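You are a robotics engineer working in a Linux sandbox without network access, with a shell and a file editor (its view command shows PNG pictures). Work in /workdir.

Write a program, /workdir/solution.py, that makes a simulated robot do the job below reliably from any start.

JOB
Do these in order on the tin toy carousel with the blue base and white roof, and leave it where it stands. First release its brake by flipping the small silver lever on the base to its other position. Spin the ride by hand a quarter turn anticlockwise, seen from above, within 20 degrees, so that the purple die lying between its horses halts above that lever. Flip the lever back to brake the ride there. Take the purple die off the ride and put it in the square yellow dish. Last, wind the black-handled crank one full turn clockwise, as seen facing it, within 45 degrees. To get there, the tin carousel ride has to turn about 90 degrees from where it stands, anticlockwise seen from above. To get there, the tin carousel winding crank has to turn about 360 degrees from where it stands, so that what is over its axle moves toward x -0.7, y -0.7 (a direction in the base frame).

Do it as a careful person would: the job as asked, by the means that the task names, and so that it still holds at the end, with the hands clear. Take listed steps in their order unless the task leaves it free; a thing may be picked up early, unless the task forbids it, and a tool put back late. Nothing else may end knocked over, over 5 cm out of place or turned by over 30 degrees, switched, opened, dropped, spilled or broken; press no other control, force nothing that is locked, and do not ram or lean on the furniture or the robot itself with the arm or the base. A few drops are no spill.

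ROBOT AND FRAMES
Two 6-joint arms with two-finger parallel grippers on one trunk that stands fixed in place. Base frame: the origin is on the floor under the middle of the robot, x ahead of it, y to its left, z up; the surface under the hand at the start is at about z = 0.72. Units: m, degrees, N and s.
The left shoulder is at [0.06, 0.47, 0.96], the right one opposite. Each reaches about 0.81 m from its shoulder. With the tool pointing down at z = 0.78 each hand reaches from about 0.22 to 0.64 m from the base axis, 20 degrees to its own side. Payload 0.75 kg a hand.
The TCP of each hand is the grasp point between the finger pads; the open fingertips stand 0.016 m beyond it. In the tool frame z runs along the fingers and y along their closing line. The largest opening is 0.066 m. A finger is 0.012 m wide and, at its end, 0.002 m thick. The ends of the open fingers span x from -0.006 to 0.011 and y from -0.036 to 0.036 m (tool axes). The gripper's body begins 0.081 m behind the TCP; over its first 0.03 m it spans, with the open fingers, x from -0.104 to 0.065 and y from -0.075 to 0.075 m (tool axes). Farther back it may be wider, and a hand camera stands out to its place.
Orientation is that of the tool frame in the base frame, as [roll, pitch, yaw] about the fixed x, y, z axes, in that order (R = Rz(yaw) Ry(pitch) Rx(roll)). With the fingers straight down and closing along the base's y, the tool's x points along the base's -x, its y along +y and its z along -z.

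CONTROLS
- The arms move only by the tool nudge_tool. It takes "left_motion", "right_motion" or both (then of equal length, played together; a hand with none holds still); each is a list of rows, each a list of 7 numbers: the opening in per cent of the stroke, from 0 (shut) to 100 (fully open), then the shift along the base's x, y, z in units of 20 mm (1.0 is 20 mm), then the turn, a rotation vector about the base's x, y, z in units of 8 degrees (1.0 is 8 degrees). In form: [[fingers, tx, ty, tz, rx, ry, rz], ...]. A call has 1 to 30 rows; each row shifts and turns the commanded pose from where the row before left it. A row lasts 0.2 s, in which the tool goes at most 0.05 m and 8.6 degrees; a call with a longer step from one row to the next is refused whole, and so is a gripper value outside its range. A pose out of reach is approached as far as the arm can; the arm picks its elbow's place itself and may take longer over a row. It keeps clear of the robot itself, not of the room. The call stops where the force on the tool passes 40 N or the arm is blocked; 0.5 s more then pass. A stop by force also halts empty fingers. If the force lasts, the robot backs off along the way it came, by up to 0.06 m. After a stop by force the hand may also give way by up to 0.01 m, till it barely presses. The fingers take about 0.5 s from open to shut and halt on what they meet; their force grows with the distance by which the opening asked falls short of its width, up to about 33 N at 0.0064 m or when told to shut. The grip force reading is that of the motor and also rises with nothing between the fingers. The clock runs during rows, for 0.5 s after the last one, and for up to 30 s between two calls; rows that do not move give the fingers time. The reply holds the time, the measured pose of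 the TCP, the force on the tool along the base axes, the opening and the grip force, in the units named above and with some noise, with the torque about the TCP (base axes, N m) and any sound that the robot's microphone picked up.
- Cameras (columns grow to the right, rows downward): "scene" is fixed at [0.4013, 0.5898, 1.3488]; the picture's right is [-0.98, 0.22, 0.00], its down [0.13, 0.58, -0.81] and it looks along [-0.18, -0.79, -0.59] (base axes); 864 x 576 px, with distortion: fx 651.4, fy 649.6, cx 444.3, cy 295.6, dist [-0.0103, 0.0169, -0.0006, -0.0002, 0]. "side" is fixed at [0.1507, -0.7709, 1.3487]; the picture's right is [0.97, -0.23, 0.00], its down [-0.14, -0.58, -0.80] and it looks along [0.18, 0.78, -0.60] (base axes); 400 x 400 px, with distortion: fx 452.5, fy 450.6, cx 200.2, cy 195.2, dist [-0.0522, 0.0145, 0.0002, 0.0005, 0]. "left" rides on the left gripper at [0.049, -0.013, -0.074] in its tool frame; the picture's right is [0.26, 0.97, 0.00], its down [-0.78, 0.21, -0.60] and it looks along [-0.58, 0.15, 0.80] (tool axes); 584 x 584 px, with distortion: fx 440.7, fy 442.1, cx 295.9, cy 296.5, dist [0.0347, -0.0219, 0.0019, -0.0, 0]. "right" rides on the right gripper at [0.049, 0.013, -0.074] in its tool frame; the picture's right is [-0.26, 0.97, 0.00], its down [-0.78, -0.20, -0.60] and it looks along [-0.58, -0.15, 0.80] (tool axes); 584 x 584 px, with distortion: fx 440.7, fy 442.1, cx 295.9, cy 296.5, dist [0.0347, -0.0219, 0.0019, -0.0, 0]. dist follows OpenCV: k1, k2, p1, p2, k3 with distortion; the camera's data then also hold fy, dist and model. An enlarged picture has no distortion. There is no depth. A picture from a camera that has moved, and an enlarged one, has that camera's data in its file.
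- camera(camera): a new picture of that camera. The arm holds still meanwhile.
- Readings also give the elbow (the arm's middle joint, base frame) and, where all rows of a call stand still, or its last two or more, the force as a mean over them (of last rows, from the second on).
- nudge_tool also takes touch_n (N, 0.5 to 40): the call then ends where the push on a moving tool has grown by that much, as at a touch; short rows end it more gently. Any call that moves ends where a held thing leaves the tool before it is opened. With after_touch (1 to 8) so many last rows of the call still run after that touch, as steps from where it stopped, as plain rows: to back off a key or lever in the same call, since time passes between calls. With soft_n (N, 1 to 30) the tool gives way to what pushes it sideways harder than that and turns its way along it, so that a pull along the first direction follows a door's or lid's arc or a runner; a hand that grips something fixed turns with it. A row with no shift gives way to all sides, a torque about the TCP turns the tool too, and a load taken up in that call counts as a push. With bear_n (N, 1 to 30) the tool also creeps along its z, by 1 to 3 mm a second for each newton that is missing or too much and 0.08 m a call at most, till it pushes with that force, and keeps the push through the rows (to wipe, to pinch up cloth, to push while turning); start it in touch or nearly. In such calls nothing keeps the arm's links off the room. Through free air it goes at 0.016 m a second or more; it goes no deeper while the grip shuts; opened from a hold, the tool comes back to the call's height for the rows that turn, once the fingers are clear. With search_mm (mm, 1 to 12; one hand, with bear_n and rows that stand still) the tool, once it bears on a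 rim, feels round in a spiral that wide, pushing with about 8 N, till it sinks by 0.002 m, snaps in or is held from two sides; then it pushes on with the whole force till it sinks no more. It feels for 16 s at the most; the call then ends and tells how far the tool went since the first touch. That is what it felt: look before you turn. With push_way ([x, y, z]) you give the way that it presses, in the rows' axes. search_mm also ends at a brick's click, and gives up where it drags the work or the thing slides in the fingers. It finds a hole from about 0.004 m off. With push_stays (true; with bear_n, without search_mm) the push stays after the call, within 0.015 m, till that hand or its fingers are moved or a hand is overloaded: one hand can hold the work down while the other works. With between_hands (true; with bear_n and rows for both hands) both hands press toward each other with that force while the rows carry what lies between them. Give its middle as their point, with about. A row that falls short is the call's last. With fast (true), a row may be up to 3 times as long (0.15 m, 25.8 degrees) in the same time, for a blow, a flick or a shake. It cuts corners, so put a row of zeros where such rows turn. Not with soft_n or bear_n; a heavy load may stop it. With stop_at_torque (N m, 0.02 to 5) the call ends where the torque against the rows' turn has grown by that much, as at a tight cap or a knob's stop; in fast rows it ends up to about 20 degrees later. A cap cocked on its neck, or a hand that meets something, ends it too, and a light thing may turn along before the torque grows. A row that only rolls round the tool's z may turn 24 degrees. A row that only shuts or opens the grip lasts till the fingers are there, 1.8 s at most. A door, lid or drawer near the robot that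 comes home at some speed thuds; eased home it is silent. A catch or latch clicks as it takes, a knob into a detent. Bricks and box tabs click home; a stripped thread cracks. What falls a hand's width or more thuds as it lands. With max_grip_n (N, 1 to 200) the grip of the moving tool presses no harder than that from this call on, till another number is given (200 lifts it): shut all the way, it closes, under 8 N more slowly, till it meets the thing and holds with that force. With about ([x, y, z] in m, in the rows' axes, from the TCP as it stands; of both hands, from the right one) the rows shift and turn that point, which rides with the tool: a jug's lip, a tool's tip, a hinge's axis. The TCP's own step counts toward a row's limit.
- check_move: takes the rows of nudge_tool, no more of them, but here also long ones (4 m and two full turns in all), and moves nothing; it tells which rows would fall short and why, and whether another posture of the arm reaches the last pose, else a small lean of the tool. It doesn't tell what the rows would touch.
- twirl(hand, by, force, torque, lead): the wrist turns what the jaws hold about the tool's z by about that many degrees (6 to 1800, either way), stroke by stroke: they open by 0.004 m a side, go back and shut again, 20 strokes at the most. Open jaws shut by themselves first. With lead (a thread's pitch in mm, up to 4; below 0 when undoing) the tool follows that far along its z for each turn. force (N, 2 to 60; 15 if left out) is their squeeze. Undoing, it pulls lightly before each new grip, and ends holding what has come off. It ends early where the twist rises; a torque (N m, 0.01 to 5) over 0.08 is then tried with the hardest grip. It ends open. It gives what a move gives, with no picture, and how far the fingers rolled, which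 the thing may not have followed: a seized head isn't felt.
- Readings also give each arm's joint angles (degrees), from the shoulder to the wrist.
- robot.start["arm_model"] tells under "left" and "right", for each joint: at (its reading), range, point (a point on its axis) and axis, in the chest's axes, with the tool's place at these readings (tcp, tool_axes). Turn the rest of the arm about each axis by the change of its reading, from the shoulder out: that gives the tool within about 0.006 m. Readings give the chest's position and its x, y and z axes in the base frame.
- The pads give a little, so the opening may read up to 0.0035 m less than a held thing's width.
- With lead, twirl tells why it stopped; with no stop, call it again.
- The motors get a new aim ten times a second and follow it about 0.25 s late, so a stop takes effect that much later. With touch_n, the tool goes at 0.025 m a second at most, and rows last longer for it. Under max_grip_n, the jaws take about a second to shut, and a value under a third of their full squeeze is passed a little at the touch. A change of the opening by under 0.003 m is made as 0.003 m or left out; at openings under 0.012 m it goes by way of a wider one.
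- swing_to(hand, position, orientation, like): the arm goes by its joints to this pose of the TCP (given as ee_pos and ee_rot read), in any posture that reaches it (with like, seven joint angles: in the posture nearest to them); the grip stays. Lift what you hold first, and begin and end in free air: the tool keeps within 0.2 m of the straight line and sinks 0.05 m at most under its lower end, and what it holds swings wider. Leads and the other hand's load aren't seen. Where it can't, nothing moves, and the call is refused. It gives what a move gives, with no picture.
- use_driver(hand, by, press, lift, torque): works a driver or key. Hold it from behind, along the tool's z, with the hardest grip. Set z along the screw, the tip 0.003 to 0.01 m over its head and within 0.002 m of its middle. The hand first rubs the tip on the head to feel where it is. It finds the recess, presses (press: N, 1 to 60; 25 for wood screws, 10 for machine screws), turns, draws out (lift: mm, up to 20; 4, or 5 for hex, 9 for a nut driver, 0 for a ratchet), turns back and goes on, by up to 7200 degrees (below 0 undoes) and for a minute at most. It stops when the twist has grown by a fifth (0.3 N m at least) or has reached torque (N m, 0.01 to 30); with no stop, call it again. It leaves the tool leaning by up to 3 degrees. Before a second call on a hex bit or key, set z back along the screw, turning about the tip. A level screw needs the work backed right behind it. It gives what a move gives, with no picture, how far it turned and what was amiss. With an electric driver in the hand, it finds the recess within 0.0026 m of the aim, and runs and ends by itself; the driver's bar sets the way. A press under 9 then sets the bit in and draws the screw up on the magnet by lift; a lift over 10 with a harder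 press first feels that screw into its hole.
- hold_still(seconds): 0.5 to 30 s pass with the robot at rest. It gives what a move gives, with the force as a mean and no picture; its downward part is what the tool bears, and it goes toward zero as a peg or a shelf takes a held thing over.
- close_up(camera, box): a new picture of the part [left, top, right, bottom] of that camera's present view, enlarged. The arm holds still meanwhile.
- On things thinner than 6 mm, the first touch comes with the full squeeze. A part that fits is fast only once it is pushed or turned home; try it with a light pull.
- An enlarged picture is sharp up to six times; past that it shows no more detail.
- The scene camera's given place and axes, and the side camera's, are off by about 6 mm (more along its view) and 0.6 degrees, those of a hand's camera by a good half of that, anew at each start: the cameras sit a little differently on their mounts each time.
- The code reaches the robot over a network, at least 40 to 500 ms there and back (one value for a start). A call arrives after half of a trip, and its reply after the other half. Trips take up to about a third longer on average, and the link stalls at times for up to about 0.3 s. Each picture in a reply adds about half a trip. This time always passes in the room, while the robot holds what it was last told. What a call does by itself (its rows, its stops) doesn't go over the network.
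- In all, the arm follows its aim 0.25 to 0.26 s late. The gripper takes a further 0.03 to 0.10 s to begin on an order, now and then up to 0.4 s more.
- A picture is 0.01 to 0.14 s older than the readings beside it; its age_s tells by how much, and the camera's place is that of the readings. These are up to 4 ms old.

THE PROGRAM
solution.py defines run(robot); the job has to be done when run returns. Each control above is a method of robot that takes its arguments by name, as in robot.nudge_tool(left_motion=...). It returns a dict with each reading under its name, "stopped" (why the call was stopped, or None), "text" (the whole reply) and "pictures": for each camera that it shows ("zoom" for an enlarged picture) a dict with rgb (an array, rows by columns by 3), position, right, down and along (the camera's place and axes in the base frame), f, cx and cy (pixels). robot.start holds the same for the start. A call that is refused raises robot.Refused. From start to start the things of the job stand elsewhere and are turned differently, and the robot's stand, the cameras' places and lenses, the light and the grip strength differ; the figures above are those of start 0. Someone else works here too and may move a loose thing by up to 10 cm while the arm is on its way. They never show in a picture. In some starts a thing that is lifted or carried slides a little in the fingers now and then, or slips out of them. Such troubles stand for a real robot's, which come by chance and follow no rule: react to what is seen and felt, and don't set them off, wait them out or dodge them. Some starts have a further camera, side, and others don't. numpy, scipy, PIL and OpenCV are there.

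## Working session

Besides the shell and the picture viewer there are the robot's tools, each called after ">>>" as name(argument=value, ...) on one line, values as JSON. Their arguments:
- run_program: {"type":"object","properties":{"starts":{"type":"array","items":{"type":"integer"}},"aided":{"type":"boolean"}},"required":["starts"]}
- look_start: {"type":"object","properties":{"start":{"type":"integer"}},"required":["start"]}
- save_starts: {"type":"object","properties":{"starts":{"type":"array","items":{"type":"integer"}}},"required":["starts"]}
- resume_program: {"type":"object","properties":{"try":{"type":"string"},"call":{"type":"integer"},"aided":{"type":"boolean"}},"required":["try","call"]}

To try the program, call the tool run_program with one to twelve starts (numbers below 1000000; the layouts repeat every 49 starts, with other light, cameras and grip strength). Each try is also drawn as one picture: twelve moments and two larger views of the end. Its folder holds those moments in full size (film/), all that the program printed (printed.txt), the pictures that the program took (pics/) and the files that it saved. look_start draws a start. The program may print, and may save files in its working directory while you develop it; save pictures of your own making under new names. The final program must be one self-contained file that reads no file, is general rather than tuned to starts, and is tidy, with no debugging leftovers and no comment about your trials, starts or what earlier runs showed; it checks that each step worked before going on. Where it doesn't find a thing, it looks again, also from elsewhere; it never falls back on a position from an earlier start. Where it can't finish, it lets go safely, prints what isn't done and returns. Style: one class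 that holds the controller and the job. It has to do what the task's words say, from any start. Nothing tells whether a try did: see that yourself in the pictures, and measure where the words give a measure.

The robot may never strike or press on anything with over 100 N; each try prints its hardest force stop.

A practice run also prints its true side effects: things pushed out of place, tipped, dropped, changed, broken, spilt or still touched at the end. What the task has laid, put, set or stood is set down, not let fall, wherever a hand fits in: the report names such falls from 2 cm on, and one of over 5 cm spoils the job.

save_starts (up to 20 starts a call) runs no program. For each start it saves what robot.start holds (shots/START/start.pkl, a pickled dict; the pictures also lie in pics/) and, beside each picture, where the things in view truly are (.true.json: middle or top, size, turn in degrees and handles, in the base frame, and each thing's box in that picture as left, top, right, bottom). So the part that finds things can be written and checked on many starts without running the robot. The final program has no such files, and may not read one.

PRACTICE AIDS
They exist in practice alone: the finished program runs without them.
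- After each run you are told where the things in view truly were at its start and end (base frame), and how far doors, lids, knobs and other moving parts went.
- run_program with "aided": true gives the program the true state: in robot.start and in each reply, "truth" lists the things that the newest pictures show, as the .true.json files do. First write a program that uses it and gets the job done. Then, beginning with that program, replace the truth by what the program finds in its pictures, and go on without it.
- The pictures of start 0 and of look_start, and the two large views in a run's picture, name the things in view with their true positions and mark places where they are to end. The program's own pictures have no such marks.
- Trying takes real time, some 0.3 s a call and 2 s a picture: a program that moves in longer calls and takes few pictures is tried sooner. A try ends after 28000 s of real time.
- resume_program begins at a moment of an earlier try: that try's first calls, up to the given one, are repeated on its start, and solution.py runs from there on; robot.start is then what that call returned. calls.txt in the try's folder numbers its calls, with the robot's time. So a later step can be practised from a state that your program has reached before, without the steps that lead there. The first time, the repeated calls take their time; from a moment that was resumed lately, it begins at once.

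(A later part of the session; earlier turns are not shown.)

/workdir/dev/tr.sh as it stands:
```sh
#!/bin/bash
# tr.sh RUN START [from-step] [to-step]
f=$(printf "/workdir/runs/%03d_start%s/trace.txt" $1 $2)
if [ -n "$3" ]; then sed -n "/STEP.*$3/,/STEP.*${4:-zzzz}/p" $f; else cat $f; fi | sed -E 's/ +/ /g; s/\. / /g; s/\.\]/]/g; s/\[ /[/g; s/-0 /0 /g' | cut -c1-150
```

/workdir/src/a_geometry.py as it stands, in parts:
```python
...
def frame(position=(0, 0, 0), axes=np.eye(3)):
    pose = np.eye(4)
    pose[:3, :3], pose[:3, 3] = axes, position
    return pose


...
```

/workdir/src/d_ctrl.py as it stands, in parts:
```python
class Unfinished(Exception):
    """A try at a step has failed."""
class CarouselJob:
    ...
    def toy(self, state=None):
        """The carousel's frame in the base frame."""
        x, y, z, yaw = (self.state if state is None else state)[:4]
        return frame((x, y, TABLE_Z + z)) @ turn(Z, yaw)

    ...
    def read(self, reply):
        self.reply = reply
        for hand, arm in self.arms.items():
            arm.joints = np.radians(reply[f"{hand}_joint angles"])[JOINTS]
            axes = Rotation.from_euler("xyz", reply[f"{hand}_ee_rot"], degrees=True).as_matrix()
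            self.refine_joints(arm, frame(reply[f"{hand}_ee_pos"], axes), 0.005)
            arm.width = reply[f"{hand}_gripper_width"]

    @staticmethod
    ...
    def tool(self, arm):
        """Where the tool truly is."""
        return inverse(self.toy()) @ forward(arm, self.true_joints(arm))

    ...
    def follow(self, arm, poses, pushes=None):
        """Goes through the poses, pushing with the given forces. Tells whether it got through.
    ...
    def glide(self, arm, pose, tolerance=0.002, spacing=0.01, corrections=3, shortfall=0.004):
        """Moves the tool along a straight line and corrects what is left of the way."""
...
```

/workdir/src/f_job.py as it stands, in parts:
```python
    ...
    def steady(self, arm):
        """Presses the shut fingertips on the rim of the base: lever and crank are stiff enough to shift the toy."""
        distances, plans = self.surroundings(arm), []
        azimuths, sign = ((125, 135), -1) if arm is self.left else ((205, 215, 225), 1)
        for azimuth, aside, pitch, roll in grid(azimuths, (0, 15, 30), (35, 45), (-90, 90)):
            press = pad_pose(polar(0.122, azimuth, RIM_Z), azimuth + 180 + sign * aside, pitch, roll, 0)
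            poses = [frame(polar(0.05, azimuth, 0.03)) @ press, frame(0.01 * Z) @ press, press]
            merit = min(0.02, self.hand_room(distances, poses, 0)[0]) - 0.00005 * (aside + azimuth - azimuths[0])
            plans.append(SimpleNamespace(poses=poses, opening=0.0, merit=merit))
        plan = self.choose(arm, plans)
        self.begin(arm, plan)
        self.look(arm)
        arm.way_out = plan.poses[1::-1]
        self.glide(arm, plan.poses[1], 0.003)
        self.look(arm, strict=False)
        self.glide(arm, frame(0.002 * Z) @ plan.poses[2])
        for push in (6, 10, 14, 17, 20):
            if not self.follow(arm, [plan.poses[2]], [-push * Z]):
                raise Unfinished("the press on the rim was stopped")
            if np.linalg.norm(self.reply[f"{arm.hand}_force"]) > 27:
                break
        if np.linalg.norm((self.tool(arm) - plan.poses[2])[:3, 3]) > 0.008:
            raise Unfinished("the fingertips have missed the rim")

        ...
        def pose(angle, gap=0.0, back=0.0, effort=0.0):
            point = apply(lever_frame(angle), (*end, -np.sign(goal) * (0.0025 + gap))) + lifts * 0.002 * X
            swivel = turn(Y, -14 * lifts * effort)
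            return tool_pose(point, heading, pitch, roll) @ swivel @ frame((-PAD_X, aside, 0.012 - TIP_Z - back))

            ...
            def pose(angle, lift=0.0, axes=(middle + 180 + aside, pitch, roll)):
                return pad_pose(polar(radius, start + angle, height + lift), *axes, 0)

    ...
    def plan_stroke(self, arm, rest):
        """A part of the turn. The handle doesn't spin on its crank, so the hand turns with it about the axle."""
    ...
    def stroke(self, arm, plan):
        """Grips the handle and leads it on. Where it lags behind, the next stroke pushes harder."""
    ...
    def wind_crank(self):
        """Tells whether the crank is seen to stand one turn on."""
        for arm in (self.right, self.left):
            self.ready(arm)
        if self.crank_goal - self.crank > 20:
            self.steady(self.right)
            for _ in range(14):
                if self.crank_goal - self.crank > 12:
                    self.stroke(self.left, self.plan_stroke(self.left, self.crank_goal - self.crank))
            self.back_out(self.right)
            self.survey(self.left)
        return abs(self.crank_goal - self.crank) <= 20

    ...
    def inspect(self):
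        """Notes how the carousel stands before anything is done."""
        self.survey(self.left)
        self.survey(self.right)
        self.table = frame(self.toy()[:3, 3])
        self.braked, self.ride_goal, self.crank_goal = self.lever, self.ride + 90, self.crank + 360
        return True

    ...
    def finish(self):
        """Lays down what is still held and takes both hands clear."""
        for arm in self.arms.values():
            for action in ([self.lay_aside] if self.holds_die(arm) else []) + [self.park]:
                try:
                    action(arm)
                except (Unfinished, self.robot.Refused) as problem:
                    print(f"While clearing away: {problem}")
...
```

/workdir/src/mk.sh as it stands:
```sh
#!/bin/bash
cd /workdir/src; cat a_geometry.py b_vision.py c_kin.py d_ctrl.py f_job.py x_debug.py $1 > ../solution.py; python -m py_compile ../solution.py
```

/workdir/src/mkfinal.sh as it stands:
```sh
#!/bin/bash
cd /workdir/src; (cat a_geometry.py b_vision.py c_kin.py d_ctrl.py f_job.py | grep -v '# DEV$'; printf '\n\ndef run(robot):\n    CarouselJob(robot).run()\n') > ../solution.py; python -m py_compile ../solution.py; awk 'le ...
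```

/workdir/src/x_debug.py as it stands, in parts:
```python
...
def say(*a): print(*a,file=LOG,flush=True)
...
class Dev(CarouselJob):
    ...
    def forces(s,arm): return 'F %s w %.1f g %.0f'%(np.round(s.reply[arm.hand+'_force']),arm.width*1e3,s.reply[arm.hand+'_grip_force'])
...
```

>>> resume_program(try="065_start7007", call=43)

```text
start 7007: the program ran to its end; ended at 62 s after 0 calls; force stops 0; side effects: carousel is still touched; picture: runs/067_start7007/film.png
truly, at the start (base frame, m): tin carousel brake lever middle [0.38, 0.001, 0.763], turned to -0.0 degrees (shut 0.0, open 50.0); tin carousel ride middle [0.52, 0.0, 0.95], turned to 0.0 degrees (shut 0.0, open 360.0); game die middle [0.524, 0.049, 0.843], turned -129.0 degrees; finished badge dish middle [0.428, -0.324, 0.732], turned -7.0 degrees; tin carousel winding crank middle [0.404, 0.116, 0.744], turned to -0.0 degrees (shut 0.0, open 360.0); tin carousel middle [0.52, 0.0, 0.773], turned -135.0 degrees
truly, at the end (base frame, m): tin carousel brake lever middle [0.38, 0.001, 0.777], turned to 50.0 degrees (shut 0.0, open 50.0); tin carousel ride middle [0.52, 0.0, 0.95], turned to -0.0 degrees (shut 0.0, open 360.0); game die middle [0.524, 0.049, 0.843], turned -129.0 degrees; finished badge dish middle [0.428, -0.324, 0.732], turned -7.0 degrees; tin carousel winding crank middle [0.404, 0.116, 0.744], turned to -0.0 degrees (shut 0.0, open 360.0); tin carousel middle [0.52, 0.0, 0.773], turned -135.0 degrees; toy truck middle [0.78, 0.07, 0.837], turned 8.0 degrees; toy van middle [0.78, 0.195, 0.839], turned -7.0 degrees; toy car middle [0.78, -0.055, 0.835], turned 4.0 degrees; toy car middle [0.78, 0.32, 0.835], turned 6.0 degrees; toy van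 middle [0.78, -0.18, 0.839], turned 8.0 degrees
truly, parts that move: tin carousel brake lever turns from 0 (shut) to 50 (open) degrees: -0 at the start, -0 to 50 on the way, 50 at the end; tin carousel ride turns from 0 (shut) to 360 (open) degrees: 0 at the start, 0 to 0 on the way, -0 at the end; tin carousel winding crank turns from 0 (shut) to 360 (open) degrees: -0 at the start, -0 to -0 on the way, -0 at the end
None [4.5, -2.5, 31.9] [5.1, 10.3, -11.2]
```

```bash
cd /workdir; cp bak/final_v3.py solution.py
```

```text
(no output)
```

```bash
cd /workdir/dev; python - <<'E'
for r,a in (('065',156),('066',152)):
    L=[l.split() for l in open(f'../runs/{r}_start7007/calls.txt')]
    t=[0]+[float(l[1]) for l in L]
    print(r,' '.join(('\n%s:'%l[0] if l[3][0]=='c' else '%s%.1f'%(l[3][0],t[i+1]-t[i])) for i,l in enumerate(L) if a<=i)); print()
E
./tr.sh 66 7007 winding checking | grep -E "push|^ crank" | cut -c1-75
```

```text
065 n3.4 s1.7 s1.5 s1.5 n1.9 
162: n3.0 n1.9 n2.7 n1.9 n1.9 s4.5 s2.0 s1.9 s1.6 n1.7 
173: n2.9 n1.8 n2.7 n1.9 n1.9 n3.4 s1.4 s1.7 s1.8 s1.3 n1.7 
185: n2.8 n1.9 n2.7 n1.8 n2.0 s4.1 s1.8 s1.7 s1.8 s1.5 n1.7 
197: n2.9 n1.8 n2.7 n1.8 n1.9 s2.9 s1.6 s1.2 n1.6 
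207: n2.8 n1.9 n2.6 n1.9 n1.9 s2.5 s1.5 s1.0 n1.7 
217: n2.9 n1.9 n2.6 n2.1 n2.0 s2.7 s1.4 n1.6 
226: n2.6 n1.1 n2.6 n1.9 n1.9 s2.9 s1.5 n1.6 
235: n2.7 n1.8 n2.7 n1.9 n1.8 n2.8 s1.2 s1.3 n1.7 
245: n2.9 n1.9 n2.7 n1.6 n1.9 n1.3 n2.0 s1.7 s1.6 s1.5 n1.9 s2.1 s1.6 s1.9 s1.1 
261: 
262: s2.0 s1.5 n2.0 s2.0 s1.8 
268: 
269: s2.0 s1.7

066 n3.3 s1.7 s1.5 s1.5 n1.8 
158: n3.0 n1.9 n2.7 n1.9 n1.8 s3.3 s1.8 s1.7 s1.3 n1.7 
169: n3.0 n1.9 n2.7 n1.9 n1.8 n3.4 s1.8 s2.0 s2.0 s1.0 n1.7 
181: n2.9 n1.9 n2.6 n1.9 n1.8 s4.3 s2.0 s2.0 s1.3 n1.7 
192: n2.7 n1.9 n2.7 n1.9 n1.8 s3.3 s1.3 n1.7 
201: n3.0 n1.8 n2.7 n1.9 n1.8 s2.7 s1.4 n1.7 
210: n2.9 n1.9 n2.6 n1.9 n1.9 s2.6 s1.6 s1.1 n1.6 
220: n2.9 n1.9 n2.7 n1.8 n1.9 s2.7 s1.4 s1.2 n1.7 
230: n2.8 n2.3 n2.6 n1.9 n1.9 n2.6 s1.2 s1.1 n1.7 
240: n2.8 n1.9 n2.6 n1.7 n1.9 s1.6 n1.7 
248: n2.8 n1.9 n2.7 n1.8 n1.9 n1.5 n2.0 s1.8 s1.5 s1.6 n1.8 s1.8 s1.7 s1.7 s1.2 
264: 
265: s2.0 s1.6 n2.0 s2.0 s1.7 
271: 
272: s2.1 s1.6

 push 149 r 6 err [1 -1 1] F [5 6 12] w 0.0 g 24 
 push 150 r 10 err [1 -1 1] F [1 -6 19] w 0.0 g 24 
 push 151 r 14 err [1 -1 1] F [0 2 23] w 0.0 g 24 
 push 152 r 17 err [2 -1 1] F [0 -1 30] w 0.0 g 24 
 push 161 l 0 err [-1 0 -0] F [-7 13 9] w 20.7 g 33 
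 crank 28 [0.8] hold [0 -5 28]
 push 172 l 0 err [-1 0 -1] F [16 -13 -12] w 18.7 g 33 
 crank 55 [2.3] hold [-1 -5 30]
 push 184 l 0 err [0 -1 -0] F [-6 14 9] w 20.7 g 34 
 crank 100 [0.5] hold [-1 -5 28]
 push 195 l 0 err [2 1 -1] F [17 -12 -15] w 18.0 g 33 
 crank 141 [4.1] hold [-1 -5 31]
 push 204 l 0 err [2 1 -0] F [17 -10 -8] w 17.6 g 33 
 crank 181 [4.6] hold [-1 -4 30]
 push 213 l 0 err [1 0 1] F [8 -5 -9] w 17.8 g 33 
 crank 225 [1.5] hold [-2 -5 31]
 push 223 l 0 err [1 0 0] F [11 -9 -2] w 18.5 g 33 
 crank 269 [0.3] hold [-2 -6 30]
 push 233 l 0 err [1 1 -1] F [12 -7 -6] w 20.7 g 33 
 crank 318 [-3.2] hold [-1 -6 31]
 push 243 l 0 err [-1 -1 -2] F [13 -12 -14] w 19.6 g 33 
 crank 346 [1.7] hold [-1 -4 31]
 push 251 l 0 err [-2 -2 -2] F [10 -10 -11] w 19.6 g 33 
 crank 355 [4] hold [0 -4 30]
```

```bash
cd /workdir; cat > solution.py <<'E'
def run(robot):
    s = robot.start
    print(s.get("stopped"), s.get("left_force"), s.get("right_force"))
E
```

```text
(no output)
```

>>> resume_program(try="065_start7007", call=228)

```text
start 7007: the program ran to its end; ended at 385 s after 0 calls; force stops 1, the hardest at 40 N; side effects: carousel is still touched; carousel crank is still touched; picture: runs/068_start7007/film.png
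truly, at the start (base frame, m): tin carousel brake lever middle [0.38, 0.001, 0.763], turned to -0.0 degrees (shut 0.0, open 50.0); tin carousel ride middle [0.52, 0.0, 0.95], turned to 0.0 degrees (shut 0.0, open 360.0); game die middle [0.524, 0.049, 0.843], turned -129.0 degrees; finished badge dish middle [0.428, -0.324, 0.732], turned -7.0 degrees; tin carousel winding crank middle [0.404, 0.116, 0.744], turned to -0.0 degrees (shut 0.0, open 360.0); tin carousel middle [0.52, 0.0, 0.773], turned -135.0 degrees
truly, at the end (base frame, m): tin carousel brake lever middle [0.379, 0.0, 0.763], turned to -0.0 degrees (shut 0.0, open 50.0); tin carousel ride middle [0.519, 0.001, 0.95], turned to 92.4 degrees (shut 0.0, open 360.0); game die middle [0.419, -0.318, 0.733], turned -55.0 degrees; finished badge dish middle [0.428, -0.324, 0.732], turned -7.0 degrees; tin carousel winding crank middle [0.386, 0.099, 0.795], turned to 228.9 degrees (shut 0.0, open 360.0); tin carousel middle [0.519, 0.001, 0.773], turned -134.0 degrees; toy car middle [0.78, -0.055, 0.835], turned 4.0 degrees; toy van middle [0.78, -0.18, 0.839], turned 8.0 degrees; toy truck middle [0.78, 0.07, 0.837], turned 8.0 degrees; toy van middle [0.78, 0.195, 0.839], turned -7.0 degrees
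truly, parts that move: tin carousel brake lever turns from 0 (shut) to 50 (open) degrees: -0 at the start, -0 to 50 on the way, -0 at the end; tin carousel ride turns from 0 (shut) to 360 (open) degrees: 0 at the start, -1.7 to 92.7 on the way, 92.4 at the end; tin carousel winding crank turns from 0 (shut) to 360 (open) degrees: -0 at the start, -0 to 228.9 on the way, 228.9 at the end
stopped in row 1 (right hand): the force on the tool passed its limit at 40 N (the readings are from after the stop); the commanded pose is now the measured one [-2.6, 0.6, 0.7] [-0.3, -0.9, 0.9]
```

```bash
cd /workdir; cp bak/final_v3.py solution.py
```

```text
(no output)
```

```bash
cd /workdir/dev; python - <<'E'
import glob,re,numpy as np
H=[]
for f in sorted(glob.glob('../runs/0[2-6]*/trace.txt')):
    h=[np.linalg.norm(list(map(float,m.split()))) for m in re.findall(r' crank -?\d+ \[.*?\] hold \[(.*?)\]',open(f).read())]
    if h and int(f.split('/')[2][:3])>=25: H.append((round(min(h)),round(max(h)),f.split('/')[2]))
print(len(H)); print(sorted(H)[:8]); print(sorted(H,key=lambda x:-x[1])[:8])
E
for r in 036_start152 036_start184 037_start152 037_start184; do echo == $r; grep -B2 -A3 STOPPED ../runs/$r/trace.txt | sed -E 's/ +/ /g; s/\. / /g' | cut -c1-100 | head -14; done; grep -h -c "push.* r 2[0-9] " ../runs/03[89]*/trace.txt ../runs/05[4-9]*/trace.txt ../runs/066*/trace.txt | tr '\n' ' '
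```

```text
50
[(24, 28, '038_start232'), (24, 28, '047_start48'), (24, 29, '047_start510'), (25, 28, '028_start57'), (25, 28, '042_start40'), (25, 28, '047_start39'), (25, 30, '038_start233'), (26, 28, '047_start46')]
[(32, 36, '031_start167'), (32, 36, '031_start184'), (32, 36, '039_start233'), (31, 35, '031_start152'), (31, 34, '028_start78'), (33, 34, '031_start180'), (32, 34, '038_start213'), (31, 34, '038_start234')]
== 036_start152
 push 40 r 2 err [ 1 -1 -0.] F [ 9 17 -16.] w 40.3 g 1 | T lev 1 ride -0.0 crank 0 c [0.57, 0.1] y 0
 push 41 r 4 err [ 2 -2 -3.] F [ 11 23 -22.] w 40.7 g 1 | T lev 2 ride -0.0 crank 0 c [0.57, 0.1] y 
 STOPPED 42 stopped in row 3 (right hand): the force on the tool passed its limit at 40 N (the readi
 push 42 r 6 err [ 2 -2 -4.] F [ 0 -0 1.] w 40.7 g 2 | T lev 1 ride -0.0 crank 0 c [0.57, 0.1] y 0
 push 43 r 8 err [ 2 0 -6.] F [ 8 17 -32.] w 40.3 g 2 | T lev 0 ride -0.0 crank 0 c [0.57, 0.1] y 0
 STOPPED 44 stopped in row 2 (right hand): the force on the tool passed its limit at 40 N (the readi
 push 44 r 10 err [ 0 2 -5.] F [ 2 2 -1.] w 40.3 g 1 | T lev 1 ride 0.0 crank 0 c [0.57, 0.1] y 0
 STOPPED 45 stopped in row 5 (right hand): the force on the tool passed its limit at 40 N (the readi
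 push 45 r 12 err [-2 5 -6.] F [ 2 5 -2.] w 40.7 g 2 | T lev 1 ride 0.0 crank 0 c [0.57, 0.1] y 0
 STOPPED 46 stopped in row 4 (right hand): the force on the tool passed its limit at 40 N (the readi
 push 46 r 14 err [-4 7 -8.] F [ 3 4 -2.] w 40.3 g 1 | T lev 1 ride 0.0 crank 0 c [0.57, 0.1] y 0
 STOPPED 47 stopped in row 4 (right hand): the force on the tool passed its limit at 40 N (the readi
 push 47 r 16 err [ -9 11 -10.] F [1 2 0.] w 40.0 g 0 | T lev 0 ride 0.0 crank 0 c [0.57, 0.1] y 0
 STOPPED 48 stopped in row 4 (right hand): the force on the tool passed its limit at 40 N (the readi
== 036_start184
 push 45 r 18 err [ 0 2 -4.] F [ 8 3 -37.] w 41.0 g 4 | T lev 3 ride -0.0 crank 0 c [0.52, 0.05] y 0
 push 46 r 20 err [-0 3 -3.] F [ 5 1 -38.] w 41.3 g 4 | T lev 5 ride -0.0 crank 0 c [0.52, 0.05] y 0
 STOPPED 47 stopped in row 3 (right hand): the force on the tool passed its limit at 40 N (the readi
 push 47 r 22 err [-0 4 -3.] F [ 0 2 -1.] w 40.6 g 2 | T lev 9 ride -0.0 crank 0 c [0.52, 0.05] y 0
 HEARD 49 click
 grip 55 r F [ 0 -1 2.] w 65.9 g 0
--
 push 111 r 12 err [ 2 -0 -2.] F [ 4 2 -29.] w 40.6 g 2 | T lev 13 ride -0.0 crank 0 c [0.52, 0.05] 
 push 112 r 14 err [ 4 4 -1.] F [ 3 4 -35.] w 41.0 g 3 | T lev 23 ride -0.0 crank 0 c [0.52, 0.05] y
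 STOPPED 113 stopped in row 3 (right hand): the force on the tool passed its limit at 40 N (the read
 push 113 r 16 err [ 5 3 -5.] F [ 2 2 -2.] w 40.6 g 2 | T lev 23 ride -0.0 crank 0 c [0.52, 0.05] y 
 STOPPED 114 stopped in row 5 (right hand): the force on the tool passed its limit at 40 N (the read
 HEARD 114 click
 push 114 r 18 err [2 8 3.] F [ 2 1 -2.] w 41.0 g 3 | T lev 50 ride -0.0 crank 0 c [0.52, 0.051] y -
== 037_start152
 push 41 r 6 err [ 2 -2 -3.] F [ 2 1 -16.] w 40.7 g 2 | T lev 2 ride -0.0 crank 0 c [0.57, 0.1] y 0
 push 42 r 8 err [3 2 4.] F [ 1 -1 -13.] w 40.7 g 1 | T lev 28 ride -0.0 crank 0 c [0.57, 0.1] y 0
 STOPPED 43 stopped in row 3 (right hand): the force on the tool passed its limit at 40 N (the readi
 HEARD 43 click
 push 43 r 10 err [2 2 1.] F [-1 -2 0.] w 40.3 g 1 | T lev 50 ride -0.0 crank 0 c [0.57, 0.1] y 0
 grip 51 r F [ 6 16 -10.] w 65.9 g 0
== 037_start184
 HEARD 45 click
 push 45 r 16 err [4 2 2.] F [ 9 12 -35.] w 41.0 g 3 | T lev 50 ride -0.0 crank -0 c [0.52, 0.05] y 
 STOPPED 46 stopped in row 2 (right hand): the force on the tool passed its limit at 40 N (the readi
 grip 53 r F [ 0 -1 -0.] w 65.9 g 0
 plan r 30 0.0s [] merit 93.0 score 90.7 q [ 92 35 94 -78 79 -16.]
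 look 58 r m 0.91 h 287 jump [-0.1 2.5 -0.2] 0.4 ride 0.4 crank -2 yaw -0.3 | T lev 50 ride -0.0 cra
0 0 1 0 0 0 0 1 0 1 0 0 0 0 0 0 0 0 0 0 0 0 0 0 0 0 0 0 0 0 0 0 1 0 0 0 1 1 1 
```

```bash
cd /workdir/src; cp f_job.py old/f_job_v3.py; cp d_ctrl.py old/d_ctrl_v3.py; python - <<'E'
s=open('f_job.py').read()
def rep(s,a,b):
    assert s.count(a)==1,a
    return s.replace(a,b)
s=rep(s,'''        """Presses the shut fingertips on the rim of the base: lever and crank are stiff enough to shift the toy."""
''','''        """Holds the toy by the rim of its base, lest a stiff lever or crank shift it. Returns the hand's pose."""
''')
s=rep(s,'''        self.glide(arm, frame(0.002 * Z) @ plan.poses[2])
        for push in (6, 10, 14, 17, 20):
            if not self.follow(arm, [plan.poses[2]], [-push * Z]):
                raise Unfinished("the press on the rim was stopped")
            if np.linalg.norm(self.reply[f"{arm.hand}_force"]) > 27:
                break
        if np.linalg.norm((self.tool(arm) - plan.poses[2])[:3, 3]) > 0.008:
''','''        self.press(arm, plan.poses[2])
        return plan.poses[2]

    def press(self, arm, pose):
        """Sets the shut fingertips on the rim and bears down, well short of the robot's force stop."""
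        self.glide(arm, frame(0.002 * Z) @ pose)
        for push in (6, 10, 14, 16, 18, 20):
            if not self.follow(arm, [pose], [-push * Z]):
                raise Unfinished("the press on the rim was stopped")
            if arm.force > 27:
                break
        if np.linalg.norm((self.tool(arm) - pose)[:3, 3]) > 0.008:
''')
s=rep(s,'''        """Tells whether the crank is seen to stand one turn on."""
''','''        """Tells whether the crank is seen to stand one turn on. A hold on the rim that has eased is renewed."""
''')
s=rep(s,'''            self.steady(self.right)
            for _ in range(14):
                if self.crank_goal - self.crank > 12:
                    self.stroke(self.left, self.plan_stroke(self.left, self.crank_goal - self.crank))
''','''            hold = self.steady(self.right)
            for _ in range(14):
                if self.right.force < 15:
                    self.press(self.right, hold)
                self.stroke(self.left, self.plan_stroke(self.left, self.crank_goal - self.crank))
                if self.crank_goal - self.crank <= 12:
                    break
''')
open('f_job.py','w').write(s)
s=open('d_ctrl.py').read()
s=rep(s,'''            arm.width = reply[f"{hand}_gripper_width"]
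''','''            arm.width, arm.force = reply[f"{hand}_gripper_width"], np.linalg.norm(reply[f"{hand}_force"])
''')
open('d_ctrl.py','w').write(s)
E
cat > e28.py <<'E'
def exp(j):
    j.inspect(); stroke=j.stroke; n=[0]
    def eased(arm,plan):
        stroke(arm,plan); n[0]+=1
        if n[0] in (2,5): j.follow(j.right,[frame(0.004*Z)@j.tool(j.right)]); say('EASED',j.forces(j.right))
    j.stroke=eased
    print(j.wind_crank()); j.finish()
E
./mk.sh e28.py
```

```text
(no output)
```

>>> run_program(starts=[7007,184], aided=true)

```text
start 7007: the program ran to its end; ended at 270 s after 158 calls; force stops 0; side effects: none; picture: runs/069_start7007/film.png
truly, at the start (base frame, m): tin carousel brake lever middle [0.38, 0.001, 0.763], turned to -0.0 degrees (shut 0.0, open 50.0); tin carousel ride middle [0.52, 0.0, 0.95], turned to 0.0 degrees (shut 0.0, open 360.0); game die middle [0.524, 0.049, 0.843], turned -129.0 degrees; finished badge dish middle [0.428, -0.324, 0.732], turned -7.0 degrees; tin carousel winding crank middle [0.404, 0.116, 0.744], turned to -0.0 degrees (shut 0.0, open 360.0); tin carousel middle [0.52, 0.0, 0.773], turned -135.0 degrees
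truly, at the end (base frame, m): tin carousel brake lever middle [0.379, 0.001, 0.763], turned to -0.0 degrees (shut 0.0, open 50.0); tin carousel ride middle [0.519, 0.001, 0.95], turned to -0.4 degrees (shut 0.0, open 360.0); game die middle [0.523, 0.05, 0.843], turned -128.0 degrees; finished badge dish middle [0.428, -0.324, 0.732], turned -7.0 degrees; tin carousel winding crank middle [0.4, 0.114, 0.744], turned to 355.1 degrees (shut 0.0, open 360.0); toy truck middle [0.33, -0.56, 0.733], turned -140.0 degrees; toy robot middle [0.36, -0.72, 0.786], turned -90.0 degrees
truly, parts that move: tin carousel brake lever turns from 0 (shut) to 50 (open) degrees: -0 at the start, -0 to -0 on the way, -0 at the end; tin carousel ride turns from 0 (shut) to 360 (open) degrees: 0 at the start, -0.4 to 0 on the way, -0.4 at the end; tin carousel winding crank turns from 0 (shut) to 360 (open) degrees: -0 at the start, -0 to 355.1 on the way, 355.1 at the end
True
cpu 28

start 184: the program ran to its end; ended at 243 s after 149 calls; force stops 0; side effects: none; picture: runs/069_start184/film.png
truly, at the start (base frame, m): tin carousel brake lever middle [0.38, 0.051, 0.763], turned to -0.0 degrees (shut 0.0, open 50.0); tin carousel ride middle [0.52, 0.05, 0.95], turned to -0.0 degrees (shut 0.0, open 360.0); game die middle [0.503, 0.08, 0.843], turned -42.0 degrees; finished badge dish middle [0.548, -0.294, 0.732], turned 129.0 degrees; tin carousel winding crank middle [0.404, 0.166, 0.744], turned to 0.0 degrees (shut 0.0, open 360.0); tin carousel middle [0.52, 0.05, 0.773], turned -135.0 degrees
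truly, at the end (base frame, m): tin carousel brake lever middle [0.378, 0.047, 0.763], turned to -0.0 degrees (shut 0.0, open 50.0); tin carousel ride middle [0.517, 0.049, 0.95], turned to -1.0 degrees (shut 0.0, open 360.0); game die middle [0.5, 0.079, 0.843], turned -42.0 degrees; finished badge dish middle [0.548, -0.294, 0.732], turned 129.0 degrees; tin carousel winding crank middle [0.394, 0.157, 0.745], turned to 347.1 degrees (shut 0.0, open 360.0); toy truck middle [0.33, -0.51, 0.733], turned -140.0 degrees; toy robot middle [0.36, -0.67, 0.786], turned -90.0 degrees
truly, parts that move: tin carousel brake lever turns from 0 (shut) to 50 (open) degrees: -0 at the start, -0 to -0 on the way, -0 at the end; tin carousel ride turns from 0 (shut) to 360 (open) degrees: -0 at the start, -1 to -0 on the way, -1 at the end; tin carousel winding crank turns from 0 (shut) to 360 (open) degrees: 0 at the start, -2.8 to 347.1 on the way, 347.1 at the end
True
cpu 25
```

```bash
cd /workdir; cp bak/final_v3.py solution.py; cd dev; for s in 7007 184; do echo == $s; ./tr.sh 69 $s | grep -E "EASED|push [0-9]+ r|^ crank|STOP" | cut -d'|' -f1 | sed -E 's/ w [0-9.]+ g [0-9]+//' | tr '\n' ';'; echo; done
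```

```text
== 7007
 push 23 r 6 err [0 1 0] F [4 7 12] ; push 24 r 10 err [0 1 0] F [5 5 16] ; push 25 r 14 err [0 1 1] F [5 10 22] ; push 26 r 16 err [0 0 1] F [7 7 25] ; push 27 r 18 err [0 1 1] F [0 0 30] ; crank 29 [-0.6] hold [1 -5 30]; crank 55 [3.8] hold [-1 -4 30];EASED F [1 3 -8]; push 53 r 6 err [0 -1 0] F [2 -3 14] ; push 54 r 10 err [0 -1 0] F [-2 -6 19] ; push 55 r 14 err [0 0 1] F [2 -1 24] ; push 56 r 16 err [0 0 1] F [1 -4 27] ; crank 99 [1.4] hold [1 -6 26]; crank 143 [1.1] hold [0 -6 27]; crank 184 [4] hold [0 -5 28];EASED F [2 4 -8]; push 93 r 6 err [-1 1 1] F [2 2 15] ; push 94 r 10 err [-1 0 1] F [5 9 15] ; push 95 r 14 err [-1 0 1] F [0 -6 24] ; push 96 r 16 err [0 0 0] F [-4 -6 26] ; push 97 r 18 err [0 0 1] F [-1 1 29] ; crank 227 [1.4] hold [-1 -2 31]; crank 271 [1.4] hold [0 -1 31]; crank 318 [-2.3] hold [0 -1 30]; crank 346 [2.7] hold [0 1 30]; crank 359 [-0.5] hold [0 0 30];
== 184
 push 27 r 6 err [-1 0 1] F [4 4 11] ; push 28 r 10 err [-1 -1 1] F [0 -1 17] ; push 29 r 14 err [0 -1 1] F [0 -2 22] ; push 30 r 16 err [0 -1 1] F [1 3 24] ; push 31 r 18 err [0 -1 1] F [3 2 27] ; crank 29 [-0.2] hold [3 0 27]; crank 58 [1.8] hold [3 2 28];EASED F [6 12 -9]; crank 104 [-1.7] hold [6 11 -9]; crank 161 [3.2] hold [6 11 -9]; push 76 r 6 err [0 0 0] F [-4 -5 13] ; push 77 r 10 err [0 0 0] F [-1 1 18] ; push 78 r 14 err [0 0 0] F [2 -1 22] ; push 79 r 16 err [0 0 0] F [4 9 24] ; push 80 r 18 err [0 0 0] F [1 5 27] ; crank 198 [8] hold [0 3 28];EASED F [4 12 -9]; crank 238 [4.5] hold [6 11 -9]; push 103 r 6 err [1 0 1] F [-1 -4 13] ; push 104 r 10 err [1 0 1] F [10 13 15] ; push 105 r 14 err [1 0 1] F [4 5 20] ; push 106 r 16 err [1 0 1] F [7 10 26] ; crank 288 [-4.3] hold [5 7 27]; crank 319 [-1.3] hold [5 7 26]; crank 348 [0.7] hold [5 7 27];
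```

```bash
cd /workdir/src; sed -i 's/np.linalg.norm(reply\[f"{hand}_force"\])/reply[f"{hand}_force"]/' d_ctrl.py; sed -i 's/if arm.force > 27:/if np.linalg.norm(arm.force) > 27:/; s/if self.right.force < 15:/if self.right.force[2] < 15:/' f_job.py; ./mkfinal.sh; cp ../solution.py ../bak/final_v4.py; diff ../bak/final_v3.py ../solution.py
```

```text
1565 ../solution.py
585c585
<             arm.width = reply[f"{hand}_gripper_width"]
---
>             arm.width, arm.force = reply[f"{hand}_gripper_width"], reply[f"{hand}_force"]
1042c1042
<         """Presses the shut fingertips on the rim of the base: lever and crank are stiff enough to shift the toy."""
---
>         """Holds the toy by the rim of its base, lest a stiff lever or crank shift it. Returns the hand's pose."""
1056,1058c1056,1063
<         self.glide(arm, frame(0.002 * Z) @ plan.poses[2])
<         for push in (6, 10, 14, 17, 20):
<             if not self.follow(arm, [plan.poses[2]], [-push * Z]):
---
>         self.press(arm, plan.poses[2])
>         return plan.poses[2]
> 
>     def press(self, arm, pose):
>         """Sets the shut fingertips on the rim and bears down, well short of the robot's force stop."""
>         self.glide(arm, frame(0.002 * Z) @ pose)
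>         for push in (6, 10, 14, 16, 18, 20):
>             if not self.follow(arm, [pose], [-push * Z]):
1060c1065
<             if np.linalg.norm(self.reply[f"{arm.hand}_force"]) > 27:
---
>             if np.linalg.norm(arm.force) > 27:
1062c1067
<         if np.linalg.norm((self.tool(arm) - plan.poses[2])[:3, 3]) > 0.008:
---
>         if np.linalg.norm((self.tool(arm) - pose)[:3, 3]) > 0.008:
1496c1501
<         """Tells whether the crank is seen to stand one turn on."""
---
>         """Tells whether the crank is seen to stand one turn on. A hold on the rim that has eased is renewed."""
1500c1505
<             self.steady(self.right)
---
>             hold = self.steady(self.right)
1502,1503c1507,1511
<                 if self.crank_goal - self.crank > 12:
<                     self.stroke(self.left, self.plan_stroke(self.left, self.crank_goal - self.crank))
---
>                 if self.right.force[2] < 15:
>                     self.press(self.right, hold)
>                 self.stroke(self.left, self.plan_stroke(self.left, self.crank_goal - self.crank))
>                 if self.crank_goal - self.crank <= 12:
>                     break
```

>>> run_program(starts=[7027,7028,7029,7030,7031,7032,7033,7034,7035,7036])

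```text
start 7027: the program ran to its end; ended at 522 s after 272 calls; force stops 0; side effects: none; picture: runs/070_start7027/film.png
truly, at the start (base frame, m): tin carousel brake lever middle [0.43, 0.001, 0.763], turned to -0.0 degrees (shut 0.0, open 50.0); tin carousel ride middle [0.57, 0.0, 0.95], turned to 0.0 degrees (shut 0.0, open 360.0); game die middle [0.581, 0.043, 0.843], turned 89.0 degrees; finished badge dish middle [0.397, -0.352, 0.732], turned 38.0 degrees; tin carousel winding crank middle [0.454, 0.116, 0.744], turned to -0.0 degrees (shut 0.0, open 360.0); tin carousel middle [0.57, 0.0, 0.773], turned -135.0 degrees
truly, at the end (base frame, m): tin carousel brake lever middle [0.43, 0.001, 0.763], turned to -0.0 degrees (shut 0.0, open 50.0); tin carousel ride middle [0.57, 0.001, 0.95], turned to 87.4 degrees (shut 0.0, open 360.0); game die middle [0.392, -0.351, 0.733], turned 160.0 degrees; finished badge dish middle [0.397, -0.352, 0.732], turned 38.0 degrees; tin carousel winding crank middle [0.451, 0.114, 0.744], turned to 355.9 degrees (shut 0.0, open 360.0); toy truck middle [0.38, -0.56, 0.733], turned -140.0 degrees
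truly, parts that move: tin carousel brake lever turns from 0 (shut) to 50 (open) degrees: -0 at the start, -0 to 50 on the way, -0 at the end; tin carousel ride turns from 0 (shut) to 360 (open) degrees: 0 at the start, -1.4 to 88.1 on the way, 87.4 at the end; tin carousel winding crank turns from 0 (shut) to 360 (open) degrees: -0 at the start, -0 to 355.9 on the way, 355.9 at the end
The job is done.

start 7028: the program ran to its end; ended at 433 s after 273 calls; force stops 1, the hardest at 45 N; side effects: none; picture: runs/070_start7028/film.png
truly, at the start (base frame, m): tin carousel brake lever middle [0.38, -0.049, 0.763], turned to -0.0 degrees (shut 0.0, open 50.0); tin carousel ride middle [0.52, -0.05, 0.95], turned to 0.0 degrees (shut 0.0, open 360.0); game die middle [0.527, 0.007, 0.843], turned -118.0 degrees; finished badge dish middle [0.441, -0.423, 0.732], turned 124.0 degrees; tin carousel winding crank middle [0.404, 0.066, 0.744], turned to -0.0 degrees (shut 0.0, open 360.0); tin carousel middle [0.52, -0.05, 0.773], turned -135.0 degrees
truly, at the end (base frame, m): tin carousel brake lever middle [0.379, -0.05, 0.763], turned to -0.0 degrees (shut 0.0, open 50.0); tin carousel ride middle [0.519, -0.05, 0.95], turned to 88.7 degrees (shut 0.0, open 360.0); game die middle [0.431, -0.415, 0.733], turned -56.0 degrees; finished badge dish middle [0.442, -0.424, 0.732], turned 124.0 degrees; tin carousel winding crank middle [0.4, 0.063, 0.744], turned to 353.1 degrees (shut 0.0, open 360.0); toy truck middle [0.33, -0.61, 0.733], turned -140.0 degrees
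truly, parts that move: tin carousel brake lever turns from 0 (shut) to 50 (open) degrees: -0 at the start, -0 to 50 on the way, -0 at the end; tin carousel ride turns from 0 (shut) to 360 (open) degrees: 0 at the start, -1.4 to 88.9 on the way, 88.7 at the end; tin carousel winding crank turns from 0 (shut) to 360 (open) degrees: -0 at the start, -0.5 to 353.1 on the way, 353.1 at the end
The job is done.

start 7029: the program ran to its end; ended at 525 s after 270 calls; force stops 0; side effects: none; picture: runs/070_start7029/film.png
truly, at the start (base frame, m): tin carousel brake lever middle [0.38, 0.051, 0.763], turned to -0.0 degrees (shut 0.0, open 50.0); tin carousel ride middle [0.52, 0.05, 0.95], turned to 0.0 degrees (shut 0.0, open 360.0); game die middle [0.53, 0.101, 0.843], turned 15.0 degrees; finished badge dish middle [0.5, -0.308, 0.732], turned 110.0 degrees; tin carousel winding crank middle [0.404, 0.166, 0.744], turned to -0.0 degrees (shut 0.0, open 360.0); tin carousel middle [0.52, 0.05, 0.773], turned -135.0 degrees
truly, at the end (base frame, m): tin carousel brake lever middle [0.377, 0.048, 0.763], turned to -0.0 degrees (shut 0.0, open 50.0); tin carousel ride middle [0.517, 0.051, 0.95], turned to 88.3 degrees (shut 0.0, open 360.0); game die middle [0.49, -0.303, 0.733], turned 70.0 degrees; finished badge dish middle [0.5, -0.308, 0.732], turned 110.0 degrees; tin carousel winding crank middle [0.392, 0.158, 0.745], turned to 346.5 degrees (shut 0.0, open 360.0); toy truck middle [0.33, -0.51, 0.733], turned -140.0 degrees; toy robot middle [0.36, -0.67, 0.786], turned -90.0 degrees; soft dusting brush middle [0.48, -0.57, 0.74], turned -90.0 degrees
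truly, parts that move: tin carousel brake lever turns from 0 (shut) to 50 (open) degrees: -0 at the start, -0 to 50 on the way, -0 at the end; tin carousel ride turns from 0 (shut) to 360 (open) degrees: 0 at the start, -2 to 89.5 on the way, 88.3 at the end; tin carousel winding crank turns from 0 (shut) to 360 (open) degrees: -0 at the start, -0 to 346.5 on the way, 346.5 at the end
The job is done.

start 7030: the program ran to its end; ended at 541 s after 275 calls; force stops 0; side effects: none; picture: runs/070_start7030/film.png
truly, at the start (base frame, m): tin carousel brake lever middle [0.38, -0.049, 0.763], turned to -0.0 degrees (shut 0.0, open 50.0); tin carousel ride middle [0.52, -0.05, 0.95], turned to 0.0 degrees (shut 0.0, open 360.0); game die middle [0.517, 0.024, 0.843], turned -147.0 degrees; finished badge dish middle [0.399, -0.378, 0.732], turned -26.0 degrees; tin carousel winding crank middle [0.404, 0.066, 0.744], turned to -0.0 degrees (shut 0.0, open 360.0); tin carousel middle [0.52, -0.05, 0.773], turned -135.0 degrees
truly, at the end (base frame, m): tin carousel brake lever middle [0.38, -0.048, 0.763], turned to -0.0 degrees (shut 0.0, open 50.0); tin carousel ride middle [0.52, -0.05, 0.95], turned to 88.0 degrees (shut 0.0, open 360.0); game die middle [0.394, -0.369, 0.733], turned -110.0 degrees; finished badge dish middle [0.399, -0.378, 0.732], turned -26.0 degrees; tin carousel winding crank middle [0.402, 0.064, 0.744], turned to 353.9 degrees (shut 0.0, open 360.0); toy truck middle [0.33, -0.61, 0.733], turned -140.0 degrees
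truly, parts that move: tin carousel brake lever turns from 0 (shut) to 50 (open) degrees: -0 at the start, -0 to 50 on the way, -0 at the end; tin carousel ride turns from 0 (shut) to 360 (open) degrees: 0 at the start, -1.4 to 88 on the way, 88 at the end; tin carousel winding crank turns from 0 (shut) to 360 (open) degrees: -0 at the start, -0 to 353.9 on the way, 353.9 at the end
The job is done.

start 7031: the program ran to its end; ended at 442 s after 275 calls; force stops 0; side effects: none; picture: runs/070_start7031/film.png
truly, at the start (base frame, m): tin carousel brake lever middle [0.43, 0.001, 0.763], turned to -0.0 degrees (shut 0.0, open 50.0); tin carousel ride middle [0.57, 0.0, 0.95], turned to 0.0 degrees (shut 0.0, open 360.0); game die middle [0.567, 0.044, 0.843], turned -125.0 degrees; finished badge dish middle [0.394, -0.364, 0.732], turned 124.0 degrees; tin carousel winding crank middle [0.454, 0.116, 0.744], turned to -0.0 degrees (shut 0.0, open 360.0); tin carousel middle [0.57, 0.0, 0.773], turned -135.0 degrees
truly, at the end (base frame, m): tin carousel brake lever middle [0.43, 0.001, 0.763], turned to -0.0 degrees (shut 0.0, open 50.0); tin carousel ride middle [0.57, 0.0, 0.95], turned to 92.7 degrees (shut 0.0, open 360.0); game die middle [0.387, -0.358, 0.733], turned -23.0 degrees; finished badge dish middle [0.398, -0.361, 0.732], turned 124.0 degrees; tin carousel winding crank middle [0.452, 0.114, 0.744], turned to 355.6 degrees (shut 0.0, open 360.0); toy truck middle [0.38, -0.56, 0.733], turned -140.0 degrees
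truly, parts that move: tin carousel brake lever turns from 0 (shut) to 50 (open) degrees: -0 at the start, -0 to 50 on the way, -0 at the end; tin carousel ride turns from 0 (shut) to 360 (open) degrees: 0 at the start, -0.9 to 92.8 on the way, 92.7 at the end; tin carousel winding crank turns from 0 (shut) to 360 (open) degrees: -0 at the start, -0 to 355.6 on the way, 355.6 at the end
The job is done.

start 7032: the program ran to its end; ended at 587 s after 286 calls; force stops 0; side effects: none; picture: runs/070_start7032/film.png
truly, at the start (base frame, m): tin carousel brake lever middle [0.38, -0.099, 0.763], turned to -0.0 degrees (shut 0.0, open 50.0); tin carousel ride middle [0.52, -0.1, 0.95], turned to 0.0 degrees (shut 0.0, open 360.0); game die middle [0.501, -0.014, 0.843], turned 22.0 degrees; finished badge dish middle [0.527, -0.416, 0.732], turned -53.0 degrees; tin carousel winding crank middle [0.404, 0.016, 0.744], turned to -0.0 degrees (shut 0.0, open 360.0); tin carousel middle [0.52, -0.1, 0.773], turned -135.0 degrees
truly, at the end (base frame, m): tin carousel brake lever middle [0.38, -0.098, 0.763], turned to -0.0 degrees (shut 0.0, open 50.0); tin carousel ride middle [0.52, -0.1, 0.95], turned to 89.8 degrees (shut 0.0, open 360.0); game die middle [0.52, -0.407, 0.733], turned 71.0 degrees; finished badge dish middle [0.527, -0.416, 0.732], turned -53.0 degrees; tin carousel winding crank middle [0.403, 0.015, 0.744], turned to 356.2 degrees (shut 0.0, open 360.0); toy truck middle [0.33, -0.66, 0.733], turned -140.0 degrees
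truly, parts that move: tin carousel brake lever turns from 0 (shut) to 50 (open) degrees: -0 at the start, -0 to 50 on the way, -0 at the end; tin carousel ride turns from 0 (shut) to 360 (open) degrees: 0 at the start, -1.3 to 89.8 on the way, 89.8 at the end; tin carousel winding crank turns from 0 (shut) to 360 (open) degrees: -0 at the start, -0 to 356.2 on the way, 356.2 at the end
The job is done.

start 7033: the program ran to its end; ended at 450 s after 279 calls; force stops 0; side effects: none; picture: runs/070_start7033/film.png
truly, at the start (base frame, m): tin carousel brake lever middle [0.43, -0.049, 0.763], turned to -0.0 degrees (shut 0.0, open 50.0); tin carousel ride middle [0.57, -0.05, 0.95], turned to 0.0 degrees (shut 0.0, open 360.0); game die middle [0.57, -0.012, 0.843], turned -179.0 degrees; finished badge dish middle [0.408, -0.359, 0.732], turned 127.0 degrees; tin carousel winding crank middle [0.454, 0.066, 0.744], turned to -0.0 degrees (shut 0.0, open 360.0); tin carousel middle [0.57, -0.05, 0.773], turned -135.0 degrees
truly, at the end (base frame, m): tin carousel brake lever middle [0.43, -0.05, 0.763], turned to -0.0 degrees (shut 0.0, open 50.0); tin carousel ride middle [0.569, -0.05, 0.95], turned to 89.3 degrees (shut 0.0, open 360.0); game die middle [0.4, -0.358, 0.733], turned -110.0 degrees; finished badge dish middle [0.409, -0.359, 0.732], turned 127.0 degrees; tin carousel winding crank middle [0.451, 0.063, 0.744], turned to 355.5 degrees (shut 0.0, open 360.0); toy truck middle [0.38, -0.61, 0.733], turned -140.0 degrees
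truly, parts that move: tin carousel brake lever turns from 0 (shut) to 50 (open) degrees: -0 at the start, -0 to 50 on the way, -0 at the end; tin carousel ride turns from 0 (shut) to 360 (open) degrees: 0 at the start, -1.3 to 89.4 on the way, 89.3 at the end; tin carousel winding crank turns from 0 (shut) to 360 (open) degrees: -0 at the start, -0 to 355.5 on the way, 355.5 at the end
The job is done.

start 7034: the program ran to its end; ended at 419 s after 268 calls; force stops 0; side effects: none; picture: runs/070_start7034/film.png
truly, at the start (base frame, m): tin carousel brake lever middle [0.38, -0.049, 0.763], turned to -0.0 degrees (shut 0.0, open 50.0); tin carousel ride middle [0.52, -0.05, 0.95], turned to 0.0 degrees (shut 0.0, open 360.0); game die middle [0.53, -0.007, 0.843], turned 93.0 degrees; finished badge dish middle [0.503, -0.439, 0.732], turned -94.0 degrees; tin carousel winding crank middle [0.404, 0.066, 0.744], turned to -0.0 degrees (shut 0.0, open 360.0); tin carousel middle [0.52, -0.05, 0.773], turned -135.0 degrees
truly, at the end (base frame, m): tin carousel brake lever middle [0.38, -0.049, 0.763], turned to -0.0 degrees (shut 0.0, open 50.0); tin carousel ride middle [0.52, -0.05, 0.95], turned to 89.4 degrees (shut 0.0, open 360.0); game die middle [0.496, -0.43, 0.733], turned 139.0 degrees; finished badge dish middle [0.503, -0.439, 0.732], turned -94.0 degrees; tin carousel winding crank middle [0.403, 0.065, 0.744], turned to 358.1 degrees (shut 0.0, open 360.0); toy truck middle [0.33, -0.61, 0.733], turned -140.0 degrees
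truly, parts that move: tin carousel brake lever turns from 0 (shut) to 50 (open) degrees: -0 at the start, -0 to 50 on the way, -0 at the end; tin carousel ride turns from 0 (shut) to 360 (open) degrees: 0 at the start, -1.2 to 89.4 on the way, 89.4 at the end; tin carousel winding crank turns from 0 (shut) to 360 (open) degrees: -0 at the start, -0.2 to 358.1 on the way, 358.1 at the end
The job is done.

start 7035: the program ran to its end; ended at 460 s after 283 calls; force stops 0; side effects: none; picture: runs/070_start7035/film.png
truly, at the start (base frame, m): tin carousel brake lever middle [0.38, 0.001, 0.763], turned to -0.0 degrees (shut 0.0, open 50.0); tin carousel ride middle [0.52, 0.0, 0.95], turned to 0.0 degrees (shut 0.0, open 360.0); game die middle [0.519, 0.049, 0.843], turned 6.0 degrees; finished badge dish middle [0.338, -0.331, 0.732], turned -30.0 degrees; tin carousel winding crank middle [0.404, 0.116, 0.744], turned to -0.0 degrees (shut 0.0, open 360.0); tin carousel middle [0.52, 0.0, 0.773], turned -135.0 degrees
truly, at the end (base frame, m): tin carousel brake lever middle [0.38, 0.002, 0.763], turned to -0.0 degrees (shut 0.0, open 50.0); tin carousel ride middle [0.52, 0.0, 0.95], turned to 86.1 degrees (shut 0.0, open 360.0); game die middle [0.344, -0.336, 0.733], turned 49.0 degrees; finished badge dish middle [0.338, -0.331, 0.732], turned -30.0 degrees; tin carousel winding crank middle [0.403, 0.115, 0.744], turned to 357.3 degrees (shut 0.0, open 360.0); toy truck middle [0.33, -0.56, 0.733], turned -140.0 degrees; toy robot middle [0.36, -0.72, 0.786], turned -90.0 degrees
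truly, parts that move: tin carousel brake lever turns from 0 (shut) to 50 (open) degrees: -0 at the start, -0 to 50 on the way, -0 at the end; tin carousel ride turns from 0 (shut) to 360 (open) degrees: 0 at the start, -0.8 to 86.2 on the way, 86.1 at the end; tin carousel winding crank turns from 0 (shut) to 360 (open) degrees: -0 at the start, -0 to 357.3 on the way, 357.3 at the end
The job is done.

start 7036: the program ran to its end; ended at 478 s after 284 calls; force stops 0; side effects: none; picture: runs/070_start7036/film.png
truly, at the start (base frame, m): tin carousel brake lever middle [0.43, -0.099, 0.763], turned to -0.0 degrees (shut 0.0, open 50.0); tin carousel ride middle [0.57, -0.1, 0.95], turned to 0.0 degrees (shut 0.0, open 360.0); game die middle [0.552, 0.003, 0.843], turned -33.0 degrees; finished badge dish middle [0.536, -0.464, 0.732], turned -156.0 degrees; tin carousel winding crank middle [0.454, 0.016, 0.744], turned to -0.0 degrees (shut 0.0, open 360.0); tin carousel middle [0.57, -0.1, 0.773], turned -135.0 degrees
truly, at the end (base frame, m): tin carousel brake lever middle [0.43, -0.099, 0.763], turned to -0.0 degrees (shut 0.0, open 50.0); tin carousel ride middle [0.57, -0.1, 0.95], turned to 88.4 degrees (shut 0.0, open 360.0); game die middle [0.534, -0.452, 0.733], turned 57.0 degrees; finished badge dish middle [0.536, -0.464, 0.732], turned -156.0 degrees; tin carousel winding crank middle [0.451, 0.013, 0.744], turned to 352.8 degrees (shut 0.0, open 360.0)
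truly, parts that move: tin carousel brake lever turns from 0 (shut) to 50 (open) degrees: -0 at the start, -0 to 50 on the way, -0 at the end; tin carousel ride turns from 0 (shut) to 360 (open) degrees: 0 at the start, -1.2 to 88.6 on the way, 88.4 at the end; tin carousel winding crank turns from 0 (shut) to 360 (open) degrees: -0 at the start, -1.3 to 352.8 on the way, 352.8 at the end
The job is done.
```

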